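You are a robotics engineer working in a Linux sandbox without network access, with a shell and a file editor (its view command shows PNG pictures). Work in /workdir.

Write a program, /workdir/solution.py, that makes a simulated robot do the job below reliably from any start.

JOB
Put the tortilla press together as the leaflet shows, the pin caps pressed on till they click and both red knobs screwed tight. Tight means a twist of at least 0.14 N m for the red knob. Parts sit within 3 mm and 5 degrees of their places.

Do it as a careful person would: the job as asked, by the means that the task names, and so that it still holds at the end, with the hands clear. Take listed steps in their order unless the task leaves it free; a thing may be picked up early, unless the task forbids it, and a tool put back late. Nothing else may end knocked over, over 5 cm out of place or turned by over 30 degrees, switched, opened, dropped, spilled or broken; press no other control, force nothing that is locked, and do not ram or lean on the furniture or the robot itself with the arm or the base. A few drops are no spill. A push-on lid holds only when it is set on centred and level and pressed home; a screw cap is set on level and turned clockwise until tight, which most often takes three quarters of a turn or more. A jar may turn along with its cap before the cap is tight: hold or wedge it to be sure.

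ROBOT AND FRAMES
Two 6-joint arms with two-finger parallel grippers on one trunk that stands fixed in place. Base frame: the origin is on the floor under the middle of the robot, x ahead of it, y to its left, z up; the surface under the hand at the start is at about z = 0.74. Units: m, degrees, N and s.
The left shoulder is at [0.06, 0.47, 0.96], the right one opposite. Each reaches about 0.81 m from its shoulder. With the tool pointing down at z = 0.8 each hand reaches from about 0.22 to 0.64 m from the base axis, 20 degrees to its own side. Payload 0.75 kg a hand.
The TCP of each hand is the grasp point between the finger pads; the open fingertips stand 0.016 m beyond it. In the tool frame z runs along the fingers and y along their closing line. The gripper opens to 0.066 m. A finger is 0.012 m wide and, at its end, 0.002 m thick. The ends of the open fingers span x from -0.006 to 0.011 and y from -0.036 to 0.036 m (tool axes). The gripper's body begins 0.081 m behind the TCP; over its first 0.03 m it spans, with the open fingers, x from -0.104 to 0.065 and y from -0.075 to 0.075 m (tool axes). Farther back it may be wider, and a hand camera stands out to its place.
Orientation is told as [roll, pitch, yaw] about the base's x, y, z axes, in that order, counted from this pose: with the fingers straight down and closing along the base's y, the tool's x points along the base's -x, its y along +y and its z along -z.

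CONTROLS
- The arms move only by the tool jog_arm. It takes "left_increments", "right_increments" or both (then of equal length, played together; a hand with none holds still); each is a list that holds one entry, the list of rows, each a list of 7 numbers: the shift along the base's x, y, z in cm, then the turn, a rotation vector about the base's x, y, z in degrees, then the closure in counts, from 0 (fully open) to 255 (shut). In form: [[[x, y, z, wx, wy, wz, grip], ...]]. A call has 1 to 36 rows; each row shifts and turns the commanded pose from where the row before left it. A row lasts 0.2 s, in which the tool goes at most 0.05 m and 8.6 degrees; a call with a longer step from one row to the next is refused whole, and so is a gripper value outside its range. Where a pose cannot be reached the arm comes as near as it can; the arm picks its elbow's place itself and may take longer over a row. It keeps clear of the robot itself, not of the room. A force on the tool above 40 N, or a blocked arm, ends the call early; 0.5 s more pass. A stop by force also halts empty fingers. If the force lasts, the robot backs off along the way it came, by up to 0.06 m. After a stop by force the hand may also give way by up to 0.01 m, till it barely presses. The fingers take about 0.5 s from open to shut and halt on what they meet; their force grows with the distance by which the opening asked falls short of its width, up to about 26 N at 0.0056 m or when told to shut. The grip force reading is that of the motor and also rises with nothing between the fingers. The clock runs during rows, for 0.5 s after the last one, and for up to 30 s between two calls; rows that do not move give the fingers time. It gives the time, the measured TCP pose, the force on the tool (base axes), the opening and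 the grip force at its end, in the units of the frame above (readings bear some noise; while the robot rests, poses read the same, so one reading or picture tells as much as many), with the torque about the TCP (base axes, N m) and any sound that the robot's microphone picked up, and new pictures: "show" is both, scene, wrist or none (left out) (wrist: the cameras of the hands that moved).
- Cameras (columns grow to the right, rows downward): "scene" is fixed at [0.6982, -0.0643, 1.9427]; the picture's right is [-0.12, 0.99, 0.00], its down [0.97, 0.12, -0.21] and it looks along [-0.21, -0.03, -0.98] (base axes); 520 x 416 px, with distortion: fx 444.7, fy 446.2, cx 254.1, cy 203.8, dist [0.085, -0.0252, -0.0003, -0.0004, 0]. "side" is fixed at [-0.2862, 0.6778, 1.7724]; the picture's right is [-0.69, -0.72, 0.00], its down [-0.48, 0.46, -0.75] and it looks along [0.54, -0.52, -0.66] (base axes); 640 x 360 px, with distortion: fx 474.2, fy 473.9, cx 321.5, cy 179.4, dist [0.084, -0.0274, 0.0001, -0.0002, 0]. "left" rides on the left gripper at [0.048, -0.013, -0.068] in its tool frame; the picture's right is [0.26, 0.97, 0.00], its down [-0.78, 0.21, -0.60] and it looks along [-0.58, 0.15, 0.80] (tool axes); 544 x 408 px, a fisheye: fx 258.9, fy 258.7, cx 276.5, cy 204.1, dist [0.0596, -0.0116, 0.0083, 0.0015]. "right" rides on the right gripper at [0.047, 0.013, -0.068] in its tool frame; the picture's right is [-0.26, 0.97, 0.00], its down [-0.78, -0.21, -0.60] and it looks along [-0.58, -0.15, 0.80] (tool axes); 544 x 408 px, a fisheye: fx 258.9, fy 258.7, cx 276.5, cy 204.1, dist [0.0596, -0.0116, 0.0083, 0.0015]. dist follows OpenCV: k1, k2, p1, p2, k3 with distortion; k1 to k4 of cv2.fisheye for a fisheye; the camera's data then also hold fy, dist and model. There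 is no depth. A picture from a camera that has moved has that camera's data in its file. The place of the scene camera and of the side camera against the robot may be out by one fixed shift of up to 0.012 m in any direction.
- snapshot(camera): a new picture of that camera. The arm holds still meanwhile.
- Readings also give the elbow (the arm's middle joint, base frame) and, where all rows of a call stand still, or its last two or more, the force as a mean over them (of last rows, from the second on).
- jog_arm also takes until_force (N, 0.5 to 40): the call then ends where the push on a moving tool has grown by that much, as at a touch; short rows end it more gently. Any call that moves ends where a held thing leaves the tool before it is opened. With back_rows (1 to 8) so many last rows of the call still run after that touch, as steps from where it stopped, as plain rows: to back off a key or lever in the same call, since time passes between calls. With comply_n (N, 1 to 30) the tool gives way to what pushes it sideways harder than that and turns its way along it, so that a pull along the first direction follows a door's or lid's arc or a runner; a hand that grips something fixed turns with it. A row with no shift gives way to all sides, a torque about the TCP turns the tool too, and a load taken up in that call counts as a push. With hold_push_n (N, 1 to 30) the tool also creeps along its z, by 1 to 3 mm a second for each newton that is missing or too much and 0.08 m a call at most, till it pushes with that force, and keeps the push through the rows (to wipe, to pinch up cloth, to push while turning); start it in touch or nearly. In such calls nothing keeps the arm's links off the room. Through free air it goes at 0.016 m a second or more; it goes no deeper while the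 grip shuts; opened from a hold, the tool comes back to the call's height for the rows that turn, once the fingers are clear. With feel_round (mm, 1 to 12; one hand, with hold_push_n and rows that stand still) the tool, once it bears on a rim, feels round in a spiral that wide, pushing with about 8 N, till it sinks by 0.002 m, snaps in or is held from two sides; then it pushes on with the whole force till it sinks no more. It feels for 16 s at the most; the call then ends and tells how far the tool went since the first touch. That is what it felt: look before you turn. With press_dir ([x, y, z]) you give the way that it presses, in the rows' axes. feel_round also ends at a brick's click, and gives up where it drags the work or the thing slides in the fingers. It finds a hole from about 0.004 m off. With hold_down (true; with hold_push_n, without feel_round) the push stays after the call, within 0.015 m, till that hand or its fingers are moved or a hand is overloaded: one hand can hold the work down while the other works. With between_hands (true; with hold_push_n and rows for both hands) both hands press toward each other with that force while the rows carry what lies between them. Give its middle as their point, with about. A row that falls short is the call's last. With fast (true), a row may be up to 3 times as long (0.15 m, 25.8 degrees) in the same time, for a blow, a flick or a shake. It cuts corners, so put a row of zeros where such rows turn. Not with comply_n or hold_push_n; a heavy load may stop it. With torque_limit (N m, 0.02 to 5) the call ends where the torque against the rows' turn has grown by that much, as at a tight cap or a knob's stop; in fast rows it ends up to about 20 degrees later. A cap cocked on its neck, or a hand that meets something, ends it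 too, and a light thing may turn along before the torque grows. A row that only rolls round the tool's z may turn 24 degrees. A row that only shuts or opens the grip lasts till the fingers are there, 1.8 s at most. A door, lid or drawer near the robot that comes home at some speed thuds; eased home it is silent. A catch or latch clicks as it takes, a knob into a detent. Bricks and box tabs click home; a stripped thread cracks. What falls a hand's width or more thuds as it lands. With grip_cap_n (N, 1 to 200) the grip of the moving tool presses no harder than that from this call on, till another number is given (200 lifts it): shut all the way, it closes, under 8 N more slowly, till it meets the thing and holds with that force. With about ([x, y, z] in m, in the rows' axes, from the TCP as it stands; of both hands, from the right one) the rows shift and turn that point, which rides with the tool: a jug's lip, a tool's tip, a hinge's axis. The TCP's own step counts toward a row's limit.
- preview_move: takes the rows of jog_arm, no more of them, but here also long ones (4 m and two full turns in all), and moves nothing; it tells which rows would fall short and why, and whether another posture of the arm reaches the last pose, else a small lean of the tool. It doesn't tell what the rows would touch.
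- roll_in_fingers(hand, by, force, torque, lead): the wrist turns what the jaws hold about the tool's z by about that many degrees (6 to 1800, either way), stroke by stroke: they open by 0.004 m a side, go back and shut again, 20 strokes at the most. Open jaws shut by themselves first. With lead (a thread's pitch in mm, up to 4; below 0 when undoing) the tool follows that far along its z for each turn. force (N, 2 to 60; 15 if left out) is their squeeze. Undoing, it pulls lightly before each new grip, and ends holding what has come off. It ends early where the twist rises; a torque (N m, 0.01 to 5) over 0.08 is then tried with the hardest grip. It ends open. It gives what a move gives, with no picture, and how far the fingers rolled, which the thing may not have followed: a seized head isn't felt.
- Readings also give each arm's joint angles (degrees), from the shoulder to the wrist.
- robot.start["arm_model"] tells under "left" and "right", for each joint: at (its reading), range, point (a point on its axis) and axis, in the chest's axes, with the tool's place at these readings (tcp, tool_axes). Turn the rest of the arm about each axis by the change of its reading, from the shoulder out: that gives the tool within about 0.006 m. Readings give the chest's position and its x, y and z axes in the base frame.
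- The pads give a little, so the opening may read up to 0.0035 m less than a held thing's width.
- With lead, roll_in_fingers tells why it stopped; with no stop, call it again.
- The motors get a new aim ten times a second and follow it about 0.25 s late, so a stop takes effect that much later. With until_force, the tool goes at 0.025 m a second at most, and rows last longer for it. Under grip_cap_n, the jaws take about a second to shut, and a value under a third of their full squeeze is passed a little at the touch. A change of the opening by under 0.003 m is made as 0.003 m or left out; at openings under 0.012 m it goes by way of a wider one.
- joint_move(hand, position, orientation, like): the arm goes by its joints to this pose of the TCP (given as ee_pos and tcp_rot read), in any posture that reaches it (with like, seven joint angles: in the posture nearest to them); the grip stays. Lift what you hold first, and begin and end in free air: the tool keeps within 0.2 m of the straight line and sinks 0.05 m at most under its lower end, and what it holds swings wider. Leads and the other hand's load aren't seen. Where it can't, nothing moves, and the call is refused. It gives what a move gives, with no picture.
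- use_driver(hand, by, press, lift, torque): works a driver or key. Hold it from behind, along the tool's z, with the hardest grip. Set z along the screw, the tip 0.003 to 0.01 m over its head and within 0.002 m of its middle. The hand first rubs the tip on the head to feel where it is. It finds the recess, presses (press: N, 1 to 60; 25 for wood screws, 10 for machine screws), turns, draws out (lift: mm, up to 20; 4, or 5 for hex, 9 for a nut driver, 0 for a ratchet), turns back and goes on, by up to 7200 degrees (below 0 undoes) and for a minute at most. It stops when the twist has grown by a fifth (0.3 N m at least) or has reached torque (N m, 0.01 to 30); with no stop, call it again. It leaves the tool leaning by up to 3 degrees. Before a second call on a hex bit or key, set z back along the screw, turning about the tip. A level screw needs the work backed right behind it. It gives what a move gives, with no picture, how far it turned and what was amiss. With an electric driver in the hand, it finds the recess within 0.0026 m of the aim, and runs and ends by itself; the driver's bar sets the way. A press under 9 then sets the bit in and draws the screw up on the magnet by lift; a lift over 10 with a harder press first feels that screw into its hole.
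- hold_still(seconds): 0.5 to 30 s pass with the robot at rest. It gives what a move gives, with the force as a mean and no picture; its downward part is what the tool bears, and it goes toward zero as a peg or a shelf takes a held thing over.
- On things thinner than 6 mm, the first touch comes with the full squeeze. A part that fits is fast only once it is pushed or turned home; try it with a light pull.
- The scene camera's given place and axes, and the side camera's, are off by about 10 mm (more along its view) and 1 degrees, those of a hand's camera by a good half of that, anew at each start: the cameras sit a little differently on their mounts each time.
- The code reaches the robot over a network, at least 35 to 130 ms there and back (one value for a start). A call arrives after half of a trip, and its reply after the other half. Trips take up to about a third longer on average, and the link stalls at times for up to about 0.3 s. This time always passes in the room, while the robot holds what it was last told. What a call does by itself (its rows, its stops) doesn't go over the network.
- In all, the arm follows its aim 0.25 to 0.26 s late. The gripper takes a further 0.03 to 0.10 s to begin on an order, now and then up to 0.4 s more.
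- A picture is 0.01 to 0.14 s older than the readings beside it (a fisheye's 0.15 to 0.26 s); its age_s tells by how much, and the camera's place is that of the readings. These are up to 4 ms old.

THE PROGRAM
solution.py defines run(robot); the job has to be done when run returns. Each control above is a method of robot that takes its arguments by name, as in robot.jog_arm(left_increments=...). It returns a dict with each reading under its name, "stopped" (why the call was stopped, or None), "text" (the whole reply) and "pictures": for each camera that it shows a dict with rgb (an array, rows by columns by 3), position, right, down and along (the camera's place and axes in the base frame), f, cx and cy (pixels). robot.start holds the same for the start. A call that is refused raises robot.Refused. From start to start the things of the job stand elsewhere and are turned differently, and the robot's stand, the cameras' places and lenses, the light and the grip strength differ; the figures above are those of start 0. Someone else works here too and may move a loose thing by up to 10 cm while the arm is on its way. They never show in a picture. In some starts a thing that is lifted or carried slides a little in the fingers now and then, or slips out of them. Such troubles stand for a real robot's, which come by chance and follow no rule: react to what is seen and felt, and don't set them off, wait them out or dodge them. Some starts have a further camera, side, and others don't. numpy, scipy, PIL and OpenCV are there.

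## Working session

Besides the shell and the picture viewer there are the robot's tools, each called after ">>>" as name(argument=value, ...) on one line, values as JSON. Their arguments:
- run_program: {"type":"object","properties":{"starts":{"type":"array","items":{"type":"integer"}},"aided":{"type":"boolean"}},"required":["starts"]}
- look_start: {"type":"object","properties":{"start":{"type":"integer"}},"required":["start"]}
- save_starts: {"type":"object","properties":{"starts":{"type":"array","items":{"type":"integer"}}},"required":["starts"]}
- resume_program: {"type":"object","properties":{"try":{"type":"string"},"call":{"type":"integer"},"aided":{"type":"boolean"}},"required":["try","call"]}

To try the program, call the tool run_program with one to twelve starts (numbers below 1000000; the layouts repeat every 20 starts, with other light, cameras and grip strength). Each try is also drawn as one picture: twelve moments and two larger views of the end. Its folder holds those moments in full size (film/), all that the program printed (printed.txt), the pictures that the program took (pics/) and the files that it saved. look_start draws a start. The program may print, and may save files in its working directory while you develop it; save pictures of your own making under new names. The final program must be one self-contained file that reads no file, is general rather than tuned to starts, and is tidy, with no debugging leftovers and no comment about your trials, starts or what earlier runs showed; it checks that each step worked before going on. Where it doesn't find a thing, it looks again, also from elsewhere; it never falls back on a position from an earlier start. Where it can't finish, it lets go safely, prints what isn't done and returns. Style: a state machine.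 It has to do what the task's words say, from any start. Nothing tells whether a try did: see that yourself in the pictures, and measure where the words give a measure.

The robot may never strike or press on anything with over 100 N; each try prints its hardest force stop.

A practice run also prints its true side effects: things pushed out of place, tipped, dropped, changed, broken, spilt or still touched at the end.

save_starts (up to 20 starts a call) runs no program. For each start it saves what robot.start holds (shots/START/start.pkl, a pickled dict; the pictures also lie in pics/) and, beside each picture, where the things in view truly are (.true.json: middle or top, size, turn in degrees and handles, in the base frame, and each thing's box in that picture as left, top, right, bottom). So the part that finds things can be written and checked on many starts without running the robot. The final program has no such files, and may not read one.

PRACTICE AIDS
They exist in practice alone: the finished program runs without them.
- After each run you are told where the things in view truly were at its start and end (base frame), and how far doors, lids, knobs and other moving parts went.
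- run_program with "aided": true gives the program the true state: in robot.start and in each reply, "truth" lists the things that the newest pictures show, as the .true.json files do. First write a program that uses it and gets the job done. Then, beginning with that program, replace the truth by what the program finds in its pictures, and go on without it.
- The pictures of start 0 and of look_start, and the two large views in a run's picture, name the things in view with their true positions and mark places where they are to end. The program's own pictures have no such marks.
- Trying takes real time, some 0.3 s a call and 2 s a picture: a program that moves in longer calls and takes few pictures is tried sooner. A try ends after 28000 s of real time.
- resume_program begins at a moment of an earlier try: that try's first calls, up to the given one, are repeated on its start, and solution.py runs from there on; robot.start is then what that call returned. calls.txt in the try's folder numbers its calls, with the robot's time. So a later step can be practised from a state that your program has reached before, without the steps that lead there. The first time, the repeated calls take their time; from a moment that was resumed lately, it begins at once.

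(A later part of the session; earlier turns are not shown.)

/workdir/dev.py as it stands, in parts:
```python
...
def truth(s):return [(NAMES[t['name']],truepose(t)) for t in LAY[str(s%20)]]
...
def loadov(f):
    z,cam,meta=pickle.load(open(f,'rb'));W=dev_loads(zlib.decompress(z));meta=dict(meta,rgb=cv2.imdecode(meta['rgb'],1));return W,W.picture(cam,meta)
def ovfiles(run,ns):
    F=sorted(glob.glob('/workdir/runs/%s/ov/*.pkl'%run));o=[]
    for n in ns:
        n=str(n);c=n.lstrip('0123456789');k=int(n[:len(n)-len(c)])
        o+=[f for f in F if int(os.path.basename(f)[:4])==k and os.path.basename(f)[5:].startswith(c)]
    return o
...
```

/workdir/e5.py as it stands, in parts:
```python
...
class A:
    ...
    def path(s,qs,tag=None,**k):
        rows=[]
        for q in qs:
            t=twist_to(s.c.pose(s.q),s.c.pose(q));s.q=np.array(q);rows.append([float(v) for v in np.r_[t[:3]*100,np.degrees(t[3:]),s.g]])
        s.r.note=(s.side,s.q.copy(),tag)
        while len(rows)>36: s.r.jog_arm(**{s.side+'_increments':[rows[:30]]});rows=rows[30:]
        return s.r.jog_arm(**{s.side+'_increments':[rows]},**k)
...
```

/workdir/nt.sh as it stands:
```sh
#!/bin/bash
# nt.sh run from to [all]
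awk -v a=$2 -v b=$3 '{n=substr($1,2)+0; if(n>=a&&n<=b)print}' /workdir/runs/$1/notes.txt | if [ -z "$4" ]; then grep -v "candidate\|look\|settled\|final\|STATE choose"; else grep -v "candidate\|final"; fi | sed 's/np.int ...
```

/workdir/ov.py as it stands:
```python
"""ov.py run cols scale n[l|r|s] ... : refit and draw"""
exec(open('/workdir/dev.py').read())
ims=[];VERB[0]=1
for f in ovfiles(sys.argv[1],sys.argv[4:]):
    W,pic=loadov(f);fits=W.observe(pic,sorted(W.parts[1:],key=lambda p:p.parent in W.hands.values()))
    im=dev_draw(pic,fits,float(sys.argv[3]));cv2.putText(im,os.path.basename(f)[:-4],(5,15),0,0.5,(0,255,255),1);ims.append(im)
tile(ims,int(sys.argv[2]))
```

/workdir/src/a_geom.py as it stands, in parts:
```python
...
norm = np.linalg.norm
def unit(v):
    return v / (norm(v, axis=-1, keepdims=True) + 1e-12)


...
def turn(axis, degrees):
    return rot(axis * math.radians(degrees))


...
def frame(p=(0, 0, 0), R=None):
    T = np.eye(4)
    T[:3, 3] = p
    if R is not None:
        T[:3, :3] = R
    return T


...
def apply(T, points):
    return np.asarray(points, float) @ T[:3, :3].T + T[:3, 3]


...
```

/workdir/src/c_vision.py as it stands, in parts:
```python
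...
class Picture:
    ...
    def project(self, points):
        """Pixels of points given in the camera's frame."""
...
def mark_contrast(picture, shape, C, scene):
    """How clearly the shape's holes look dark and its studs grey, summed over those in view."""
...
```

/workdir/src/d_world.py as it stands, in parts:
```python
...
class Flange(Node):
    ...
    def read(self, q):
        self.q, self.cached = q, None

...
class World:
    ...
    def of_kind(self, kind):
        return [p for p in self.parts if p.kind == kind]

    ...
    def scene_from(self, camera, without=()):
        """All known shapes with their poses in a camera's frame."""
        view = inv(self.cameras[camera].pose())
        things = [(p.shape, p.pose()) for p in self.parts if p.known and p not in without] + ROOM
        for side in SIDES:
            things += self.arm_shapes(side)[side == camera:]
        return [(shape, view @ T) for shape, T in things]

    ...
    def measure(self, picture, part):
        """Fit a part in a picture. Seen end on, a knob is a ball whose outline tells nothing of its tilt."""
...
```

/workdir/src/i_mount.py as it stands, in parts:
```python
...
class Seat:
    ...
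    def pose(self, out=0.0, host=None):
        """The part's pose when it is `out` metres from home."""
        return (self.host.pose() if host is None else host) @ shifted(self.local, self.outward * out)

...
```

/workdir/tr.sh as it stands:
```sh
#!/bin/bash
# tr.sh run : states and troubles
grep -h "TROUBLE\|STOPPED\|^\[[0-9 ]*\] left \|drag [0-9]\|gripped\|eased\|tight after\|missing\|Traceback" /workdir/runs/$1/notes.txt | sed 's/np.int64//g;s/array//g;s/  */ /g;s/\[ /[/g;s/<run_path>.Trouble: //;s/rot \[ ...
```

View /workdir/v/a.png

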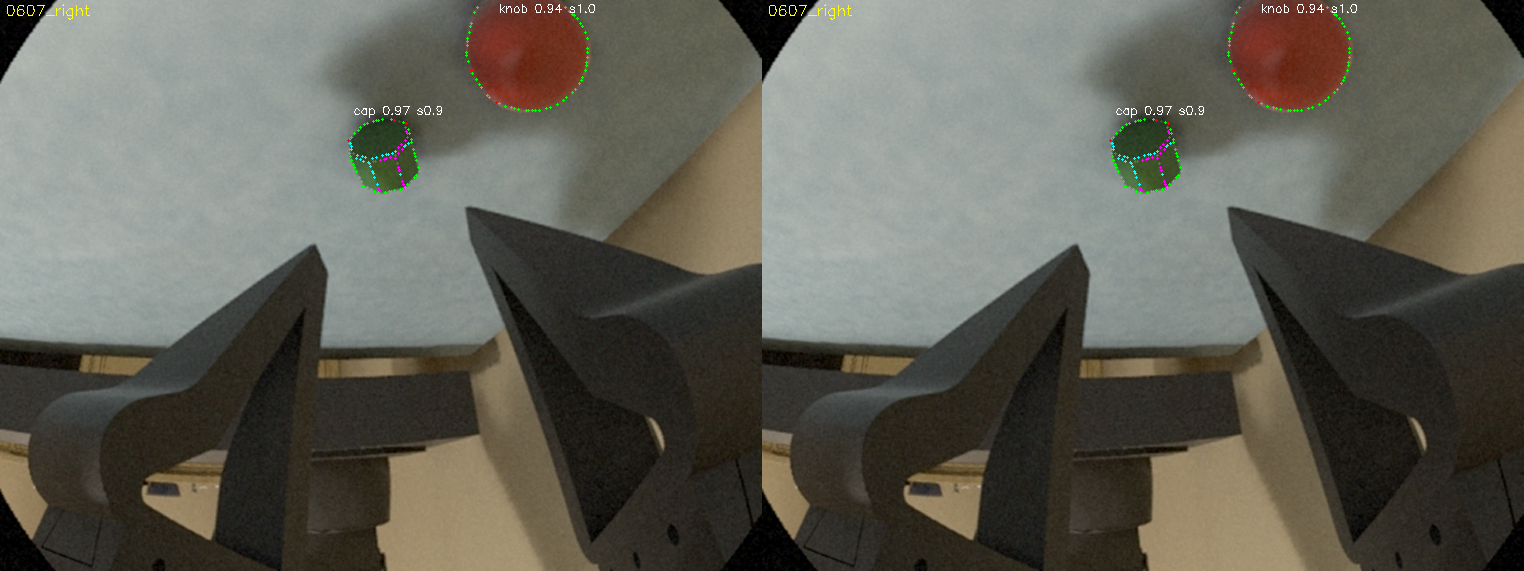

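```bash
cd /workdir && export OMP_NUM_THREADS=1 && cat > t45.py <<'E'
exec(open('/workdir/dev.py').read())
rows=[];ims={0:[],1:[]}
for d in sorted(glob.glob('/workdir/runs/02[57]_start*')):
    run=os.path.basename(d);s=int(run.split('start')[1]);TT=[T for k,T in truth(s) if k=='cap']
    N=[l for l in open(d+'/notes.txt') if 'look right' in l and 'cap:' in l or 'look left' in l and 'cap:' in l]
    for l in N:
        n=int(l.split()[0][1:]);side=l.split()[3]
        F=ovfiles(run,['%d%s'%(n,side[0])])
        if not F:continue
        W,pic=loadov(F[0])
        for c in W.of_kind('cap'):
            if not c.known or c.parent is not None:continue
            T=min(TT,key=lambda T:norm(T[:3,3]-c.pose()[:3,3]))
            if norm(T[:3,3]-c.pose()[:3,3])>0.015 or abs(T[:3,0]@c.pose()[:3,0])<0.9:continue
            e=W.measure(pic,c)
            if not e or e.quality<0.6:continue
            C=e.pose
            right=T[:3,0]@c.pose()[:3,0]>0
            if not right:C=C@frame(R=turn(Z,180))
            sc=W.scene_from(pic.camera,[c])
            for op,CC in ((1,C),(0,C@frame(R=turn(Z,180)))):
                p=apply(CC,-X*0.009);facing=unit(p)@CC[:3,0];px=pic.focal[0]*0.007*facing/norm(p)
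                if px>2:
                    m=mark_contrast(pic,c.shape,CC,sc)
                    if m:
                        rows.append((s,n,op,right,px,facing,m/min(px/5,1),c.certainty))
                        g=np.linspace(-0.0125,0.0125,50);P=np.stack(np.broadcast_arrays(-0.009,g[None,:],-g[:,None]),-1)
                        uv=pic.project(apply(CC,P)).astype(np.float32)
                        im=cv2.remap(pic.raw,uv[...,0],uv[...,1],cv2.INTER_CUBIC)
                        ims[op].append((im,rows[-1]))
pickle.dump(ims,open('/tmp/caps.pkl','wb'))
R=np.array(rows,float)
for op in (0,1):
    r=R[R[:,2]==op];print('open' if op else 'closed',len(r),np.percentile(r[:,6],[0,5,25,50,75,95,100]))
print(R[R[:,3]==0][:40])
print(R[R[:,0]==40])
E
time python3 t45.py
```

```text
closed 48 [-0.06 -0.02  0.    0.04  0.06  0.13  0.2 ]
open 263 [0.25 0.39 0.47 0.51 0.54 0.6  0.68]
[[ 41.    90.     0.     0.     4.51   0.42   0.03   0.03]
 [ 41.    95.     0.     0.     3.22   0.37   0.09   0.05]
 [ 41.    99.     0.     0.     2.58   0.27   0.1    0.1 ]
 [ 41.   101.     0.     0.     3.52   0.31   0.04   0.15]
 [ 41.   550.     1.     0.     8.23   0.62   0.54   0.19]
 [ 42.   781.     1.     0.     8.55   0.63   0.55   0.05]
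 [ 46.   234.     1.     0.     3.85   0.4    0.37   0.06]
 [ 47.    32.     0.     0.     5.53   0.52   0.03   0.01]
 [ 47.    38.     0.     0.     3.67   0.42   0.08   0.04]
 [ 47.    44.     0.     0.     2.04   0.52   0.2    0.1 ]
 [ 47.   127.     0.     0.     3.66   0.42   0.05   0.18]
 [ 47.   129.     0.     0.     5.     0.49   0.01   0.21]
 [ 47.   603.     1.     0.     3.29   0.25   0.42   0.23]
 [ 55.   102.     0.     0.     4.28   0.62   0.02   0.  ]
 [ 55.   102.     1.     0.     2.01   0.23   0.49   0.  ]
 [ 55.   342.     1.     0.     2.11   0.6    0.51   0.02]
 [ 45.    86.     1.     0.     2.59   0.22   0.44   0.  ]
 [ 45.   236.     0.     0.     5.05   0.87  -0.06   0.05]
 [ 51.    97.     0.     0.     4.76   0.58   0.     0.04]
 [ 51.    99.     0.     0.     6.1    0.67  -0.01   0.05]
 [ 51.   282.     0.     0.     4.32   0.57   0.05   0.01]
 [ 51.   293.     1.     0.     3.87   0.87   0.6    0.03]
 [ 56.   390.     0.     0.     3.48   0.35   0.03   0.03]
 [ 56.   544.     1.     0.     3.01   0.23   0.42   0.04]]
[[ 40.   127.     1.     1.     2.8    0.79   0.57   0.59]
 [ 40.   129.     1.     1.     2.77   0.78   0.62   0.91]
 [ 40.   131.     1.     1.     2.75   0.78   0.66   1.26]
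 [ 40.   135.     1.     1.     2.59   0.75   0.57   1.63]
 [ 40.   236.     1.     1.     4.55   0.87   0.5    1.94]
 [ 40.   243.     1.     1.     4.18   0.85   0.54   2.4 ]
 [ 40.   293.     1.     1.     2.59   0.75   0.56   2.85]
 [ 40.   295.     1.     1.     2.69   0.77   0.59   3.14]
 [ 40.   303.     1.     1.     2.58   0.75   0.64   3.46]
 [ 40.   308.     1.     1.     2.32   0.76   0.41   3.8 ]
 [ 40.   309.     1.     1.     2.32   0.76   0.39   4.  ]
 [ 40.   366.     1.     1.     3.19   0.9    0.6    4.18]
 [ 40.   366.     1.     1.     2.87   0.73   0.49   4.6 ]
 [ 40.   368.     1.     1.     3.18   0.9    0.57   4.89]
 [ 40.   368.     1.     1.     2.95   0.73   0.52   5.27]
 [ 40.   369.     1.     1.     3.18   0.9    0.52   5.57]
 [ 40.   369.     1.     1.     2.94   0.73   0.51   5.92]
 [ 40.   373.     1.     1.     3.18   0.9    0.56   6.23]
 [ 40.   373.     1.     1.     3.04   0.74   0.53   6.61]
 [ 40.   376.     1.     1.     3.18   0.9    0.58   6.92]
 [ 40.   376.     1.     1.     3.08   0.75   0.52   7.29]
 [ 40.   378.     1.     1.     3.18   0.9    0.52   7.6 ]
 [ 40.   378.     1.     1.     3.12   0.75   0.54   7.95]
 [ 40.   380.     1.     1.     3.18   0.9    0.57   8.27]
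 [ 40.   380.     1.     1.     3.15   0.76   0.55   8.65]
 [ 40.   381.     1.     1.     3.18   0.9    0.6    8.98]
 [ 40.   381.     1.     1.     3.15   0.76   0.55   9.38]
 [ 40.   385.     1.     1.     3.18   0.9    0.55   9.72]
 [ 40.   385.     1.     1.     3.19   0.76   0.53  10.07]
 [ 40.   390.     1.     1.     2.99   0.75   0.5   10.41]
 [ 40.   391.     1.     1.     3.18   0.9    0.56  10.75]
 [ 40.   391.     1.     1.     2.99   0.75   0.52  11.13]
 [ 40.   443.     1.     1.     2.35   0.74   0.52  11.48]
 [ 40.   607.     0.     1.     8.54   0.62   0.03   0.  ]]
real	1m21.902s
user	1m18.457s
sys	0m1.761s
```

```bash
cd /workdir && W=200 ./nt.sh 027_start51 425 470 all | head -40; W=200 ./tr.sh 027_start59 | grep -B2 -A6 TROUBLE; grep -l "left the tool" runs/0[12]*/notes.txt | wc -l; ls runs | wc -l;  grep -h -B6 "TROUBLE.*left the tool" runs/0[12]*/notes.txt | grep "gripped\|TROUBLE" | cut -c1-190
```

```text
[426 692] look right base:0.94/51/0.5 short:0.96/18/1.0 short:0.99/52/1.0 cap:0.97/39/0.7 plate:0.91/107/2.8
[426 692] left cap at [0.1 -1.4 -0.1] rot [-0. 0.1 -0.2] lead [0.1 -1.4 -0.1]
[430 697] look left base:0.83/113/0.4 tall:0.94/31/0.9 tall:0.99/41/0.7 short:0.93/64/1.5 short:0.88/25/1.0 pin:0.97/54/0.9 plate:0.79/153/3.6
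[430 697] left pin at [-0.4 -1.7 0.2] rot [-0.1 -0. 0. ] lead [-0.4 -1.7 0.1]
[430 697] == STATE take_stock
[433 708] look scene 
[433 708] == STATE inspect
[433 708] watch left 5.4
[434 712] watch right 7.8
[436 717] look left base:0.98/75/1.8 lever:0.73/23/0.1 tall:0.92/79/0.9 tall:0.97/96/1.4 cap:1.00/14/0.5 plate:0.90/133/3.8
[436 717] look right base:0.99/93/0.7 lever:0.90/29/0.8 tall:0.98/50/1.0 tall:1.00/51/0.2 plate:0.82/103/1.5
[437 718] look left base:0.99/73/1.9 lever:0.73/23/0.2 tall:0.91/77/0.5 tall:0.98/100/0.3 cap:1.00/14/0.1 plate:0.95/134/2.3
[437 718] look right base:0.99/95/1.0 lever:0.93/29/0.3 tall:1.00/50/0.6 tall:1.00/50/0.2 plate:0.82/103/1.2
[437 718] examined tall upright at [0.5 0.5 0.1] rot [-0. -0.2 -1.1] lead [0.4 0.5 0.1]
[437 718] examined tall upright at [0.8 -0.3 -0.1] rot [0.1 -0.1 0. ] lead [0.7 -0.3 -0.1]
[437 718] == STATE take_stock
[440 727] look scene 
[440 727] == STATE plan
[440 727] carry lever cost 4.4 direct 4.4 ((0), (4)) []
[440 727] == STATE take
[442 733] look left lever:0.96/197/1.9
[444 735] look left lever:1.00/197/1.1
[445 736] settled left 1 1.1
[448 739] settled left 1 1.5
[449 741] gripped lever 29.6 force 25.5
[451 745] STOPPED stopped in row 7 (left hand): the held thing left the tool; the commanded pose is now the measured one
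[451 745] TEXT ['stopped in row 7 (left hand): the held thing left the tool; the commanded pose is now the measured one']
[451 745] TROUBLE <run_path>.Trouble: stopped in row 7 (left hand): the held thing left the tool; the commanded pose is now the measured one ['run', 'take', 'bring', 'travel', '<genexpr>', 'try_travel
[451 745] == STATE recover
[451 745] == STATE take_stock
[455 751] look scene 
[455 751] == STATE search
[455 751] missing ['lever']
[468 775] == STATE take_stock
[224 367] left tall at [-0.2 0.1 0.1] 
[235 390] gripped tall 29.1 
[238 401] TROUBLE stopped in row 5 (left hand): the held thing left the tool ['run', 'take', 'put_down', 'bring', 'travel', '<genexpr>', 'try_travel', 'follow', 'play']
[242 410] missing ['tall']
[265 456] gripped tall 19.5 
[304 504] left tall at [-0. -0.2 0.2] 
[319 538] gripped short 28.8 
[333 553] left short at [0.3 0.1 0.2] 
[349 592] gripped plate 29.8 
7
76
[493 799] gripped lever 29.3 force 33.1
[495 802] TROUBLE <run_path>.Trouble: stopped in row 1 (left hand): the held thing left the tool; the commanded pose is now the measured one ['run', 'take', 'bring', 'travel', 'follow', 'pla
[254 465] gripped plate 29.8 force 33.3
[256 469] TROUBLE <run_path>.Trouble: stopped in row 4 (right hand): the held thing left the tool; the commanded pose is now the measured one ['run', 'take', 'bring', 'travel', 'follow', 'pl
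[358 709] gripped pin 20.5 force 33.0
[360 716] TROUBLE <run_path>.Trouble: stopped in row 23 (left hand): the held thing left the tool; the commanded pose is now the measured one ['run', 'take', 'bring', 'travel', 'follow', 'pl
[519 853] TROUBLE <run_path>.Trouble: stopped in row 4 (right hand): the force on the tool passed its limit at 52 N (the readings are from after the stop); the commanded pose is now the meas
[520 857] TROUBLE <run_path>.Trouble: stopped in row 14 (right hand): the held thing left the tool; the commanded pose is now the measured one ['run', 'recover', 'free_hand', 'put_down', 'br
[333 548] gripped plate 29.8 force 28.9
[335 552] TROUBLE <run_path>.Trouble: stopped in row 7 (right hand): the held thing left the tool; the commanded pose is now the measured one ['run', 'take', 'bring', 'travel', '<genexpr>', 
[449 741] gripped lever 29.6 force 25.5
[451 745] TROUBLE <run_path>.Trouble: stopped in row 7 (left hand): the held thing left the tool; the commanded pose is now the measured one ['run', 'take', 'bring', 'travel', '<genexpr>', '
[235 390] gripped tall 29.1 force 32.6
[238 401] TROUBLE <run_path>.Trouble: stopped in row 5 (left hand): the held thing left the tool; the commanded pose is now the measured one ['run', 'take', 'put_down', 'bring', 'travel', '<
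```

```bash
cd /workdir && cat src/g_plan.py
```

```text
# ---------------------------------------------------------------- planning

NEVER = 1000.0
PLATE_MIDDLE = np.array([0.008, 0, 0.015])
LOOSE = ("plate", "lever", "tall", "short", "pin", "knob", "cap")


class Grasp:
    """A way to hold a part: the tool's pose in the part's frame. Only some are fit for mounting the part."""

    def __init__(self, point, closing, lean, width, cost, mounts=True, tilt=0):
        z = turn(closing, lean) @ -Z
        R = turn(X, tilt) @ np.c_[np.cross(closing, z), closing, z]
        self.point, self.width, self.cost, self.mounts = np.array(point) / 1000, width / 1000, cost, mounts
        self.tool = frame(self.point - R @ CONTACT, R)


def both_ways(*values):
    return sorted({*values, *(-v for v in values)})


def upright_grasps(*heights):
    """The last ones are for an upright that has fallen over, and keep the fingertips off the table."""
    holds = ((X, 30, 0), (Y, 20, 3))
    return [Grasp((0, 0, height), closing, lean, width, cost + 1.5 * k + (lean / 30) ** 2, abs(lean) < 50)
            for closing, width, cost in holds for k, height in enumerate(heights) for lean in both_ways(0, 15, 25, 35, 45, 55, 65)
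            ] + [Grasp(Z * heights[0] + 4 * np.sign(lean) * np.cross(closing, Z), closing, lean, width, 6, False)
                 for closing, width, _ in holds for lean in both_ways(45, 55, 65)]


def bar_grasps(point):
    return [Grasp(point, Y * s, lean, 30, (lean / 22) ** 2) for s in (1, -1) for lean in both_ways(0, 10, 20, 30, 40)]


def drag_grasps(places, height):
    """Along a bar that stays on the table; the hand may also tilt across it, to reach farther."""
    return [Grasp((x, 0, height), Y * s, lean, 31 + abs(tilt) / 7, (lean / 25) ** 2 + abs(tilt) / 4, False, tilt)
            for x in places for s in (1, -1) for lean in both_ways(0, 20, 40) for tilt in both_ways(0, 10, 20)]


def axial_grasps(point, toward):
    """For parts that are pushed home along their x axis: the hand leans that way."""
    return [Grasp(point, Y * s, -toward * lean * s, 22, ((lean - 32) / 12) ** 2 if lean > 22 else 1, lean > 22)
            for s in (1, -1) for lean in (-45, -20, 0, 15, 26, 32, 39, 48)]


def knob_grasps():
    """The last ones are for a knob that lies on its side or stands on its head."""
    return ([Grasp((-2, 0, 22), Y, 0, 34, 0)]
            + [Grasp((lean / 40, 0, 22 + abs(lean) / 14), Y, lean, 34, (lean / 22) ** 2, False) for lean in both_ways(18, 35, 43, 48, 51)]
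            + [Grasp((0, 0, 20), Y, lean, 34, 3, False) for lean in both_ways(80, 132, 138, 144)])


GRASPS = {
    "tall": upright_grasps(62, 88), "short": upright_grasps(57),
    "plate": bar_grasps((7, 0, 30)), "lever": bar_grasps((1, 0, 14)),
    "pin": axial_grasps((-2, 0, 0), 1),
    "cap": axial_grasps((3, 0, 0), -1) + [Grasp((-3, 0, 0), Y * s, -lean * s, 22, 3, False) for s in (1, -1) for lean in (45, 55)],
    "knob": knob_grasps(),
}
DRAG_GRASPS = {
    "base": [Grasp((x, 0, 26), Y * s, lean, 40, (lean / 15) ** 2) for x in (118, -118) for s in (1, -1) for lean in both_ways(0, 15, 25)],
    "plate": drag_grasps((-45, 9, 65), 34),
    "lever": drag_grasps((-110, -60, 0, 60, 100), 17),
}
DRAG_FORCES = {"base": 6.0, "plate": 3.5, "lever": 0.5}
ALIKE = {kind: np.array([frame(R=turn(axis, 360 * k / count)) for k in range(count)]) for kind, axis, count in (
    ("tall", Z, 2), ("short", Z, 2), ("plate", Z, 1), ("lever", Z, 1), ("pin", X, 24), ("cap", X, 8), ("knob", Z, 30))}


def backed(T, distance):
    """Tool poses drawn back, half along the fingers and half upward."""
    T = np.array(T)
    T[..., :3, 3] += unit(Z - T[..., :3, 2]) * distance
    return T


def lifted(T, height):
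    T = np.array(T)
    T[..., 2, 3] += height
    return T


def strain(chain, q):
    """How awkward postures are."""
    margin = chain.margin(q)
    return np.where(margin < -4, NEVER, (np.maximum(20 - margin, 0) / 10) ** 2 + 4 * np.maximum(-margin, 0))


def crowding(gap, least=0.001):
    return np.where(gap < least, NEVER, np.maximum(0.012 - gap, 0) * 200)


class Station:
    """Where a part is taken or put: `ways` holds, for each variant, the part's poses from its rest to free air.
    `costs` tells for each side, grasp and variant how well it suits. The heavy plate may load a shoulder with
    `most_moment` at the most."""

    def __init__(self, world, kind, ways, extra=0.0, cost=0.0, sides=SIDES, most_moment=np.inf):
        self.world, self.kind, self.ways, self.cost, self.checked = world, kind, ways, cost, False
        tools = ways[None] @ np.array([g.tool for g in GRASPS[kind]])[:, None, None]
        tools = np.concatenate([backed(tools[:, :, :1], 0.05), tools], 2)
        level = np.abs(tools[:, :, 1, 2, 1]) < 0.3
        self.costs, self.q = np.full((2,) + level.shape, NEVER), np.zeros((2,) + tools.shape[:3] + (6,))
        for k, side in enumerate(SIDES):
            if side in sides:
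                chain = world.chains[side]
                self.q[k, level] = chain.solve(tools[level])
                smooth = np.abs(np.diff(self.q[k], axis=2)).max((2, 3)) < 1.0
                cost = strain(chain, self.q[k]).max(2) + extra + 10 * np.abs(tools[:, :, 1, 2, 1])
                if kind == "plate":
                    moment = chain.moment(self.q[k, :, :, 1], np.array([[apply(inv(g.tool), PLATE_MIDDLE)] for g in GRASPS[kind]]))
                    cost += np.where(moment > most_moment, NEVER, 5 * np.maximum(moment - 15, 0))
                self.costs[k] = np.where(level & smooth, cost, NEVER)

    @classmethod
    def resting(cls, world, kind, T, skews=(0,), **options):
        """A free-standing part. With skews, it may also be taken askew, and may turn as the fingers shut."""
        middle = apply(T, SHAPES[kind].bound[:3])
        poses = np.vstack([turned(T, Z, skew, middle) @ ALIKE[kind] for skew in skews])
        extra = np.repeat(np.abs(skews) * 0.3, len(ALIKE[kind]))
        return cls(world, kind, np.stack([poses, lifted(poses, 0.03)], 1), extra, **options)

    def check(self, ignore):
        """Add what the surroundings cost."""
        for k, side in enumerate(SIDES):
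            obstacles = Obstacles(self.world, side, ignore, other_arm=False)
            for g, grasp in enumerate(GRASPS[self.kind]):
                live = self.costs[k, g] < NEVER
                if live.any():
                    q = self.q[k, g, live]
                    gap = obstacles.of_arm(q.reshape(-1, 6), grasp.width + 0.016).reshape(len(q), -1)
                    self.costs[k, g, live] += crowding(gap.min(1))
        self.checked = True
        return self

    def mounting(self):
        """What it costs each side and grasp to mount the part here."""
        return self.costs.min(2) + [g.cost if g.mounts else NEVER for g in GRASPS[self.kind]]


class Carry:
    """One trip of a part in a hand: how it is taken, and to which poses it is brought."""

    def __init__(self, part, side, grasp, taken, way, mounts, cost):
        self.part, self.side, self.grasp, self.taken = part, side, grasp, taken
        self.way, self.mounts, self.cost = way, mounts, cost


class Drag:
    """A part's slide over the table through some poses, with the loose parts that are in the way."""

    def __init__(self, part, side, grasp, poses, blockers, cost):
        self.part, self.side, self.grasp, self.poses, self.blockers, self.cost = part, side, grasp, poses, blockers, cost


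class Planner:
    """Plans how parts get to their seats, by way of free places on the table where one grasp won't do.
    `reserved` is room to be kept free; `whim` is how freely it strays from the best grasp."""

    def __init__(self, world):
        self.world, self.rng = world, world.rng
        self.reserved, self.whim, self.most_moment = [], 0.2, 16.0

    def free_places(self, part, nearby=False, count=140):
        """Places on the table for a part. A fallen knob may have to be laid on its side before it can be stood up."""
        world, rests = self.world, RESTS[part.kind][:1 + bool(part.kind == "knob" and part.pose()[2, 2] < 0.9)]
        xy = self.rng.uniform((0.22, -0.56), (0.66, 0.56), (900, 2))
        xy[::3] = self.rng.uniform((0.22, -0.2), (0.5, 0.2), (300, 2))
        yaws = self.rng.uniform(0, 360, len(xy))
        if nearby:
            xy = part.pose()[:2, 3] + self.rng.normal(size=xy.shape) * 0.11
            yaws = heading(part.pose()[:3, 0]) + self.rng.normal(size=len(xy)) * 40
        poses = np.array([flat(x, y, yaw) @ rest for (x, y), yaw, rest in zip(xy, yaws, itertools.cycle(rests))])
        points = carried(poses, part.shape.points[::max(1, len(part.shape.points) // 60)])
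        gap = Obstacles(world, "left", [part], other_arm=False).of_points(points, table=False)
        room = Obstacles(world, "left", world.parts, False, self.reserved).of_points(points, table=False)
        good = np.flatnonzero((gap > 0.022) & (room > 0.008) & (points[..., 1].max(1) < 0.58))[:count * len(rests)]
        fees = (0.05 - gap) * 200 + (0.05 - room) * 80 + self.rng.uniform(0, 0.5, len(gap))
        fees += 30 if part.kind in ("pin", "plate") else 6 + 20 * (poses[:, 2, 2] < rests[0][2, 2] - 0.1)
        return [Station.resting(world, part.kind, poses[i], cost=fees[i], most_moment=self.most_moment) for i in good]

    def carry(self, part, seat, ignore=(), aside=False):
        """The next trip toward the seat, or None. With `aside` the part is only to be put out of the way."""
        kind, ignore = part.kind, [part, *ignore]
        grasps, square = GRASPS[kind], len(ALIKE[kind])
        skews = (0, *both_ways(12, 22, 34, 45)) if kind in ("tall", "short") and part.pose()[2, 2] > 0.9 else (0,)
        origin = Station.resting(self.world, kind, part.pose(), skews, most_moment=self.most_moment).check(ignore)
        holding, mounting = np.array([g.cost for g in grasps]), seat.mounting() + self.rng.uniform(0, self.whim, len(grasps))
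        direct = origin.costs[:, :, :square].min(2) + mounting + NEVER * aside
        places = self.free_places(part) if direct.min() > 9 and origin.costs.min() < NEVER else []
        chain, cost = [], direct.min()
        choice = np.unravel_index(np.argmin(direct), direct.shape)
        while places:
            trip = self.by_way_of(places, origin.costs.min(2), holding, mounting, aside)
            unchecked = [p for p in trip[1] if not p.checked]
            if trip[0] >= cost:
                break
            if not unchecked:
                cost, chain, choice = trip
                break
            for place in unchecked:
                place.check(ignore)
        note("carry", kind, "cost %.1f" % cost, "direct %.1f" % direct.min(), choice, [p.ways[0, 0, :2, 3] for p in chain])  #D
        if cost >= NEVER:
            return None
        goal, variant = chain[0] if chain else seat, np.argmin(origin.costs[choice][:None if chain else square])
        return Carry(part, SIDES[choice[0]], grasps[choice[1]], inv(part.pose()) @ origin.ways[variant, 0],
                     goal.ways[np.argmin(goal.costs[choice])], not chain, cost)

    def hold(self, part, sides):
        """The best way to take hold of a part that is in its seat: (side, grasp, turn of the part)."""
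        grasps, station = GRASPS[part.kind], Station.resting(self.world, part.kind, part.pose(), sides=sides).check([part])
        costs = station.mounting() + self.rng.uniform(0, self.whim, len(grasps))
        choice = np.unravel_index(np.argmin(costs), costs.shape)
        if costs[choice] >= NEVER:
            raise Trouble(f"no hand can get at the {part.kind}")
        return SIDES[choice[0]], grasps[choice[1]], inv(part.pose()) @ station.ways[np.argmin(station.costs[choice]), 0]

    def way_down(self, arm):
        """The poses by which a hand can put what it holds on a free place."""
        choice = SIDES.index(arm.side), GRASPS[arm.held.kind].index(arm.grasp)
        places = sorted(self.free_places(arm.held), key=lambda p: p.cost + p.costs[choice].min())
        for place in places[:25]:
            place.check([arm.held])
        place = min(places[:25], key=lambda p: p.cost + p.costs[choice].min(), default=None)
        if place is None or place.costs[choice].min() >= NEVER:
            raise Trouble(f"there is no place to put the {arm.held.kind} down")
        return place.ways[np.argmin(place.costs[choice])]

    def haul(self, part, seat):
        """A drag to a free place from which the part can be taken to the seat, or None."""
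        places = self.free_places(part, nearby=True) + self.free_places(part)
        goals = [(p.ways[0, 0], p.cost + (p.costs.min(2) + seat.mounting()).min() + 20 * norm((p.ways[0, 0] - part.pose())[:3, 3]))
                 for p in places]
        goals = [goal for goal in sorted(goals, key=lambda goal: goal[1])[:25] if goal[1] < NEVER]
        return self.drag(part, goals, 1200) if goals else None

    @staticmethod
    def by_way_of(places, taking, holding, mounting, aside):
        """The cheapest way over one or two of the places: (cost, places, first side and grasp)."""
        at = np.array([p.costs.min(2).ravel() for p in places])
        fees, hold = np.array([p.cost for p in places]), np.tile(holding, 2) * 0.5
        last = fees + np.minimum((at + mounting.ravel()).min(1), 60 if aside else NEVER)
        onward = at + hold + last[:, None]
        second = fees + (at + onward.min(0)).min(1)
        first = at + hold + np.minimum(last, second)[:, None] + taking.ravel()
        p, g = np.unravel_index(np.argmin(first), first.shape)
        chain = [places[p]]
        if second[p] < last[p]:
            chain.append(places[np.argmin(onward[:, np.argmin(at[p] + onward.min(0))])])
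        return first[p, g], chain, np.unravel_index(g, taking.shape)

    def loose_parts(self):
        return [p for p in self.world.parts if p.known and p.kind in LOOSE and p.parent is None]

    def gap(self, part, poses, shape):
        """How near a shape comes to a part in any of these poses."""
        return Obstacles(self.world, "left", (), False, only=part).of_points(carried(poses, shape.points), table=False).min()

    def drag(self, part, goals, tries=600):
        """The best way found to slide a part to one of the (pose, cost) goals, or None."""
        world, start, u = self.world, part.pose(), np.linspace(0, 1, 13)
        others, options = [p for p in self.loose_parts() if p is not part], []
        holds = [(side, grasp) for side, chain in world.chains.items() for grasp in DRAG_GRASPS[part.kind]
                 if chain.margin(chain.solve(np.array([start @ grasp.tool, backed(start @ grasp.tool, 0.055)]))).min() > 0]
        for _ in range(tries * bool(holds)):
            (goal, fee), (side, grasp) = goals[self.rng.integers(len(goals))], holds[self.rng.integers(len(holds))]
            a, b = apply(start, grasp.point), apply(goal, grasp.point)
            bulge = self.rng.normal(size=3) * (0.2, 0.2, 0) * norm(b - a)
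            held = a + u[:, None] * (b - a) + (4 * u * (1 - u))[:, None] * bulge
            swing = wrap(heading(goal[:3, 0]) - heading(start[:3, 0])) * (u + self.rng.uniform(-0.8, 0.8) * u * (1 - u))
            poses = np.tile(np.eye(4), (len(u), 1, 1))
            poses[:, :3, :3] = spin(2, np.radians(swing)) @ start[:3, :3]
            poses[:, :3, 3] = held - poses[:, :3, :3] @ grasp.point
            fee += grasp.cost + 12 * twisting(poses, grasp.point, part.shape.bound[3]) + abs(swing[-1]) / 45
            q = world.chains[side].solve(np.vstack([backed(poses[:1] @ grasp.tool, 0.05), poses @ grasp.tool]))
            cost = fee + strain(world.chains[side], q).max()
            if cost < NEVER and np.abs(np.diff(q, axis=0)).max() < 1:
                options.append((cost, side, grasp, poses, q))
        best = None
        note("drag options", part.kind, len(goals), len(holds), len(options))  #D
        for cost, side, grasp, poses, q in sorted(options, key=lambda o: o[0])[:120]:
            if best and cost > best.cost:
                break
            rim = carried(poses, part.shape.P[part.shape.rank < 220 / len(part.shape.P)])

            def gaps(obstacles):
                return np.minimum(obstacles.of_points(rim, table=False), obstacles.of_arm(q[1:], grasp.width + 0.01, table=False))

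            fixed = gaps(Obstacles(world, side, [part, *others], other_arm=False))
            if fixed.min() > min(0.012, fixed[0] - 0.001):
                near = [(p, gaps(Obstacles(world, side, other_arm=False, only=p))) for p in others]
                blockers = [p for p, gap in near if gap.min() < min(0.016, max(gap[0] - 0.001, 0.005))]
                cost += 100 * max(0.04 - fixed[3:].min(), 0) + sum(9 if p.shape.bound[3] > 0.1 else 3 for p in blockers)
                if not best or cost < best.cost:
                    best = Drag(part, side, grasp, poses, blockers, cost)
        return best

    def viewpoint(self, arm, targets, toward=None, distance=0.17, extra=()):
        """A pose from which the hand's camera sees these points, if possible from the direction `toward`:
        (cost, pose)."""
        world, count, targets = self.world, 500, np.atleast_2d(targets)
        tools = np.array([frame(R=tool_axes(*angles)) for angles in self.rng.uniform((-180, -20, -25), (180, 60, 25), (count, 3))])
        sight = tools[:, :3, :3] @ unit(np.array([-0.3, 0.08 * arm.sign, 1]))
        far = distance * self.rng.uniform(0.85, 1.2, count) * np.where(np.arange(count) % 3, 1, 1.7)
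        eyes = targets.mean(0) - sight * far[:, None]
        tools[:, :3, 3] = eyes - tools[:, :3, :3] @ world.cameras[arm.side].local[:3, 3]
        q = arm.chain.solve(tools)
        cost = 0.5 * strain(arm.chain, q) + 4 * far / distance + 0.4 * np.abs(q - arm.posture()).max(1)
        if toward is not None:
            cost += 8 * (1 + sight @ unit(toward))
        order = [k for k in np.argsort(cost)[:80] if cost[k] < 100]
        if not order:
            return NEVER, None
        obstacles = Obstacles(world, arm.side, extra=extra)
        gaps = obstacles.of_arm(q[order], arm.opening, arm.load())
        for k, gap in zip(order, gaps):
            view = frame(-eyes[k])
            rays = targets - eyes[k]
            hits = cast_all([(s, view @ T) for s, T in obstacles.solids], unit(rays))[0]
            cost[k] += NEVER * (gap < 0.022) + 10 * np.mean(hits < norm(rays, axis=1) - 0.012)
        k = min(order, key=lambda k: cost[k])
        return cost[k], tools[k]


def twisting(poses, point, radius):
    """The hardest twist on the fingers while a flat thing slides along these poses, as a share of its worst."""
    shift = np.diff(poses[:, :2, 3], axis=0)
    swing = np.diff(np.unwrap(np.arctan2(poses[:, 1, 0], poses[:, 0, 0]))) * radius
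    arm = (poses[:-1, :3, :3] @ point)[:, :2] / radius
    moment = swing - (arm[:, 0] * shift[:, 1] - arm[:, 1] * shift[:, 0])
    return np.max(np.abs(moment) / (np.hypot(norm(shift, axis=1), swing) + 1e-6))
```

View /workdir/runs/027_start51/film.png

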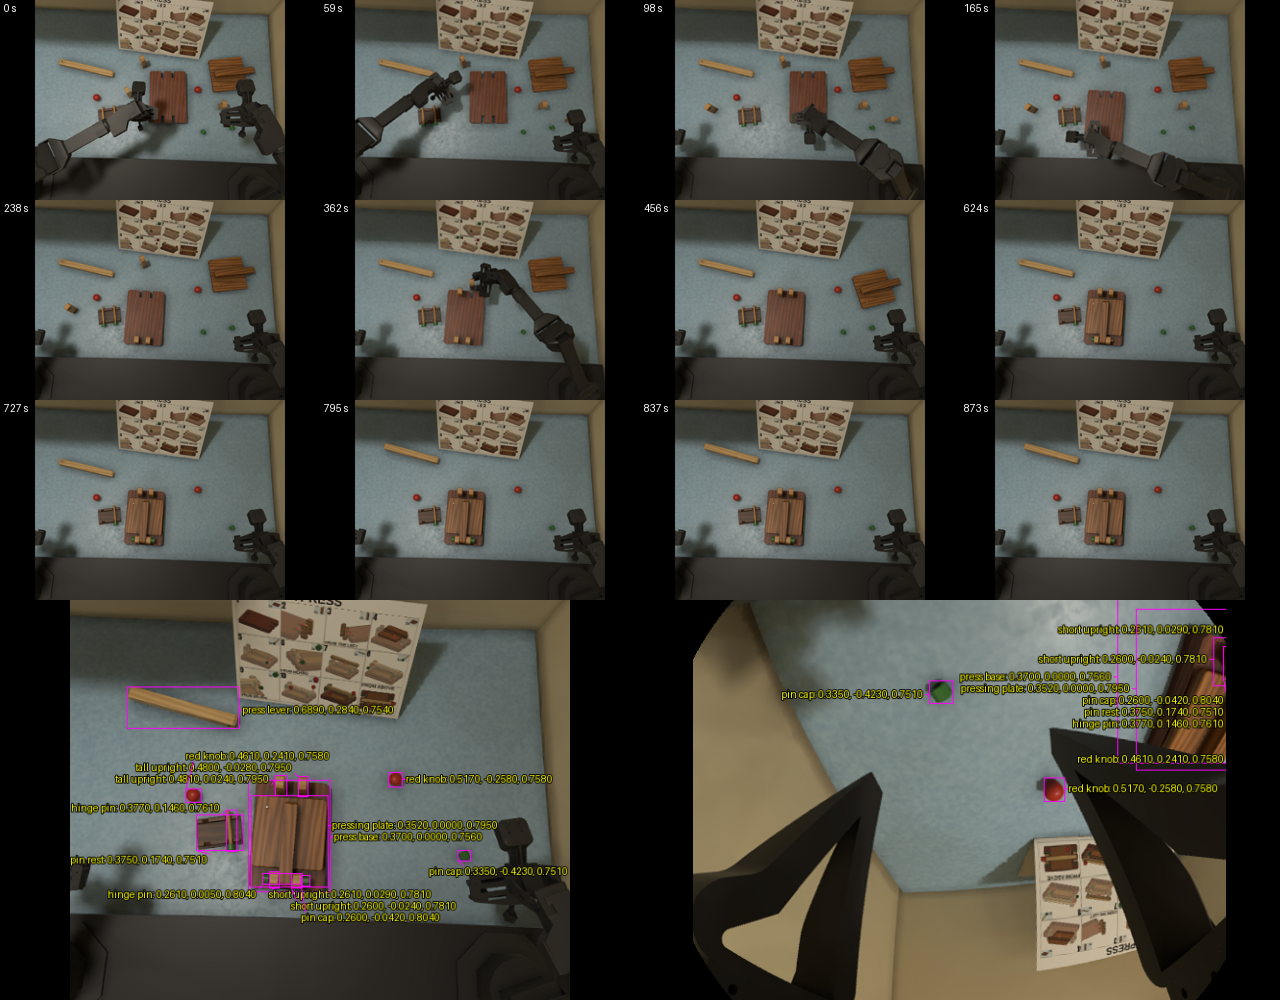

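```bash
cd /workdir && export OMP_NUM_THREADS=1 && ls runs/027_start51/ov | tail -14 | tr '\n' ' '; W=200 ./nt.sh 027_start51 456 480 all | head -20; python3 ov.py 027_start51 2 1.4 444l $(ls runs/027_start51/ov | grep "left\|right" | tail -3 | sed 's/^0//; s/_\(.\).*/\1/')
```

```text
0473_left.pkl 0475_scene.pkl 0477_left.pkl 0479_scene.pkl 0481_left.pkl 0483_scene.pkl 0485_left.pkl 0487_scene.pkl 0489_left.pkl 0491_scene.pkl 0493_left.pkl 0495_scene.pkl 0497_left.pkl 0499_scene.pkl [468 775] == STATE take_stock
[471 782] look scene 
[471 782] == STATE plan
[471 782] carry lever cost 1001.3 direct 1001.3 ((0), (13)) []
[471 782] drag options lever 25 0 0
[471 782] watch left 4.7
[473 789] look left lever:0.75/222/1.7
[473 789] TROUBLE <run_path>.Trouble: no hand can get the lever ['run', 'plan', 'start_moving']
[473 789] == STATE recover
[473 789] == STATE take_stock
[475 795] look scene 
[475 795] == STATE plan
[475 795] carry lever cost 1000.5 direct 1000.5 ((0), (4)) []
[475 795] drag options lever 25 0 0
[475 795] watch left 5.0
[477 802] look left lever:0.97/223/1.3
[477 802] TROUBLE <run_path>.Trouble: no hand can get the lever ['run', 'plan', 'start_moving']
[477 802] == STATE recover
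[477 802] == STATE take_stock
[479 809] look scene 
```

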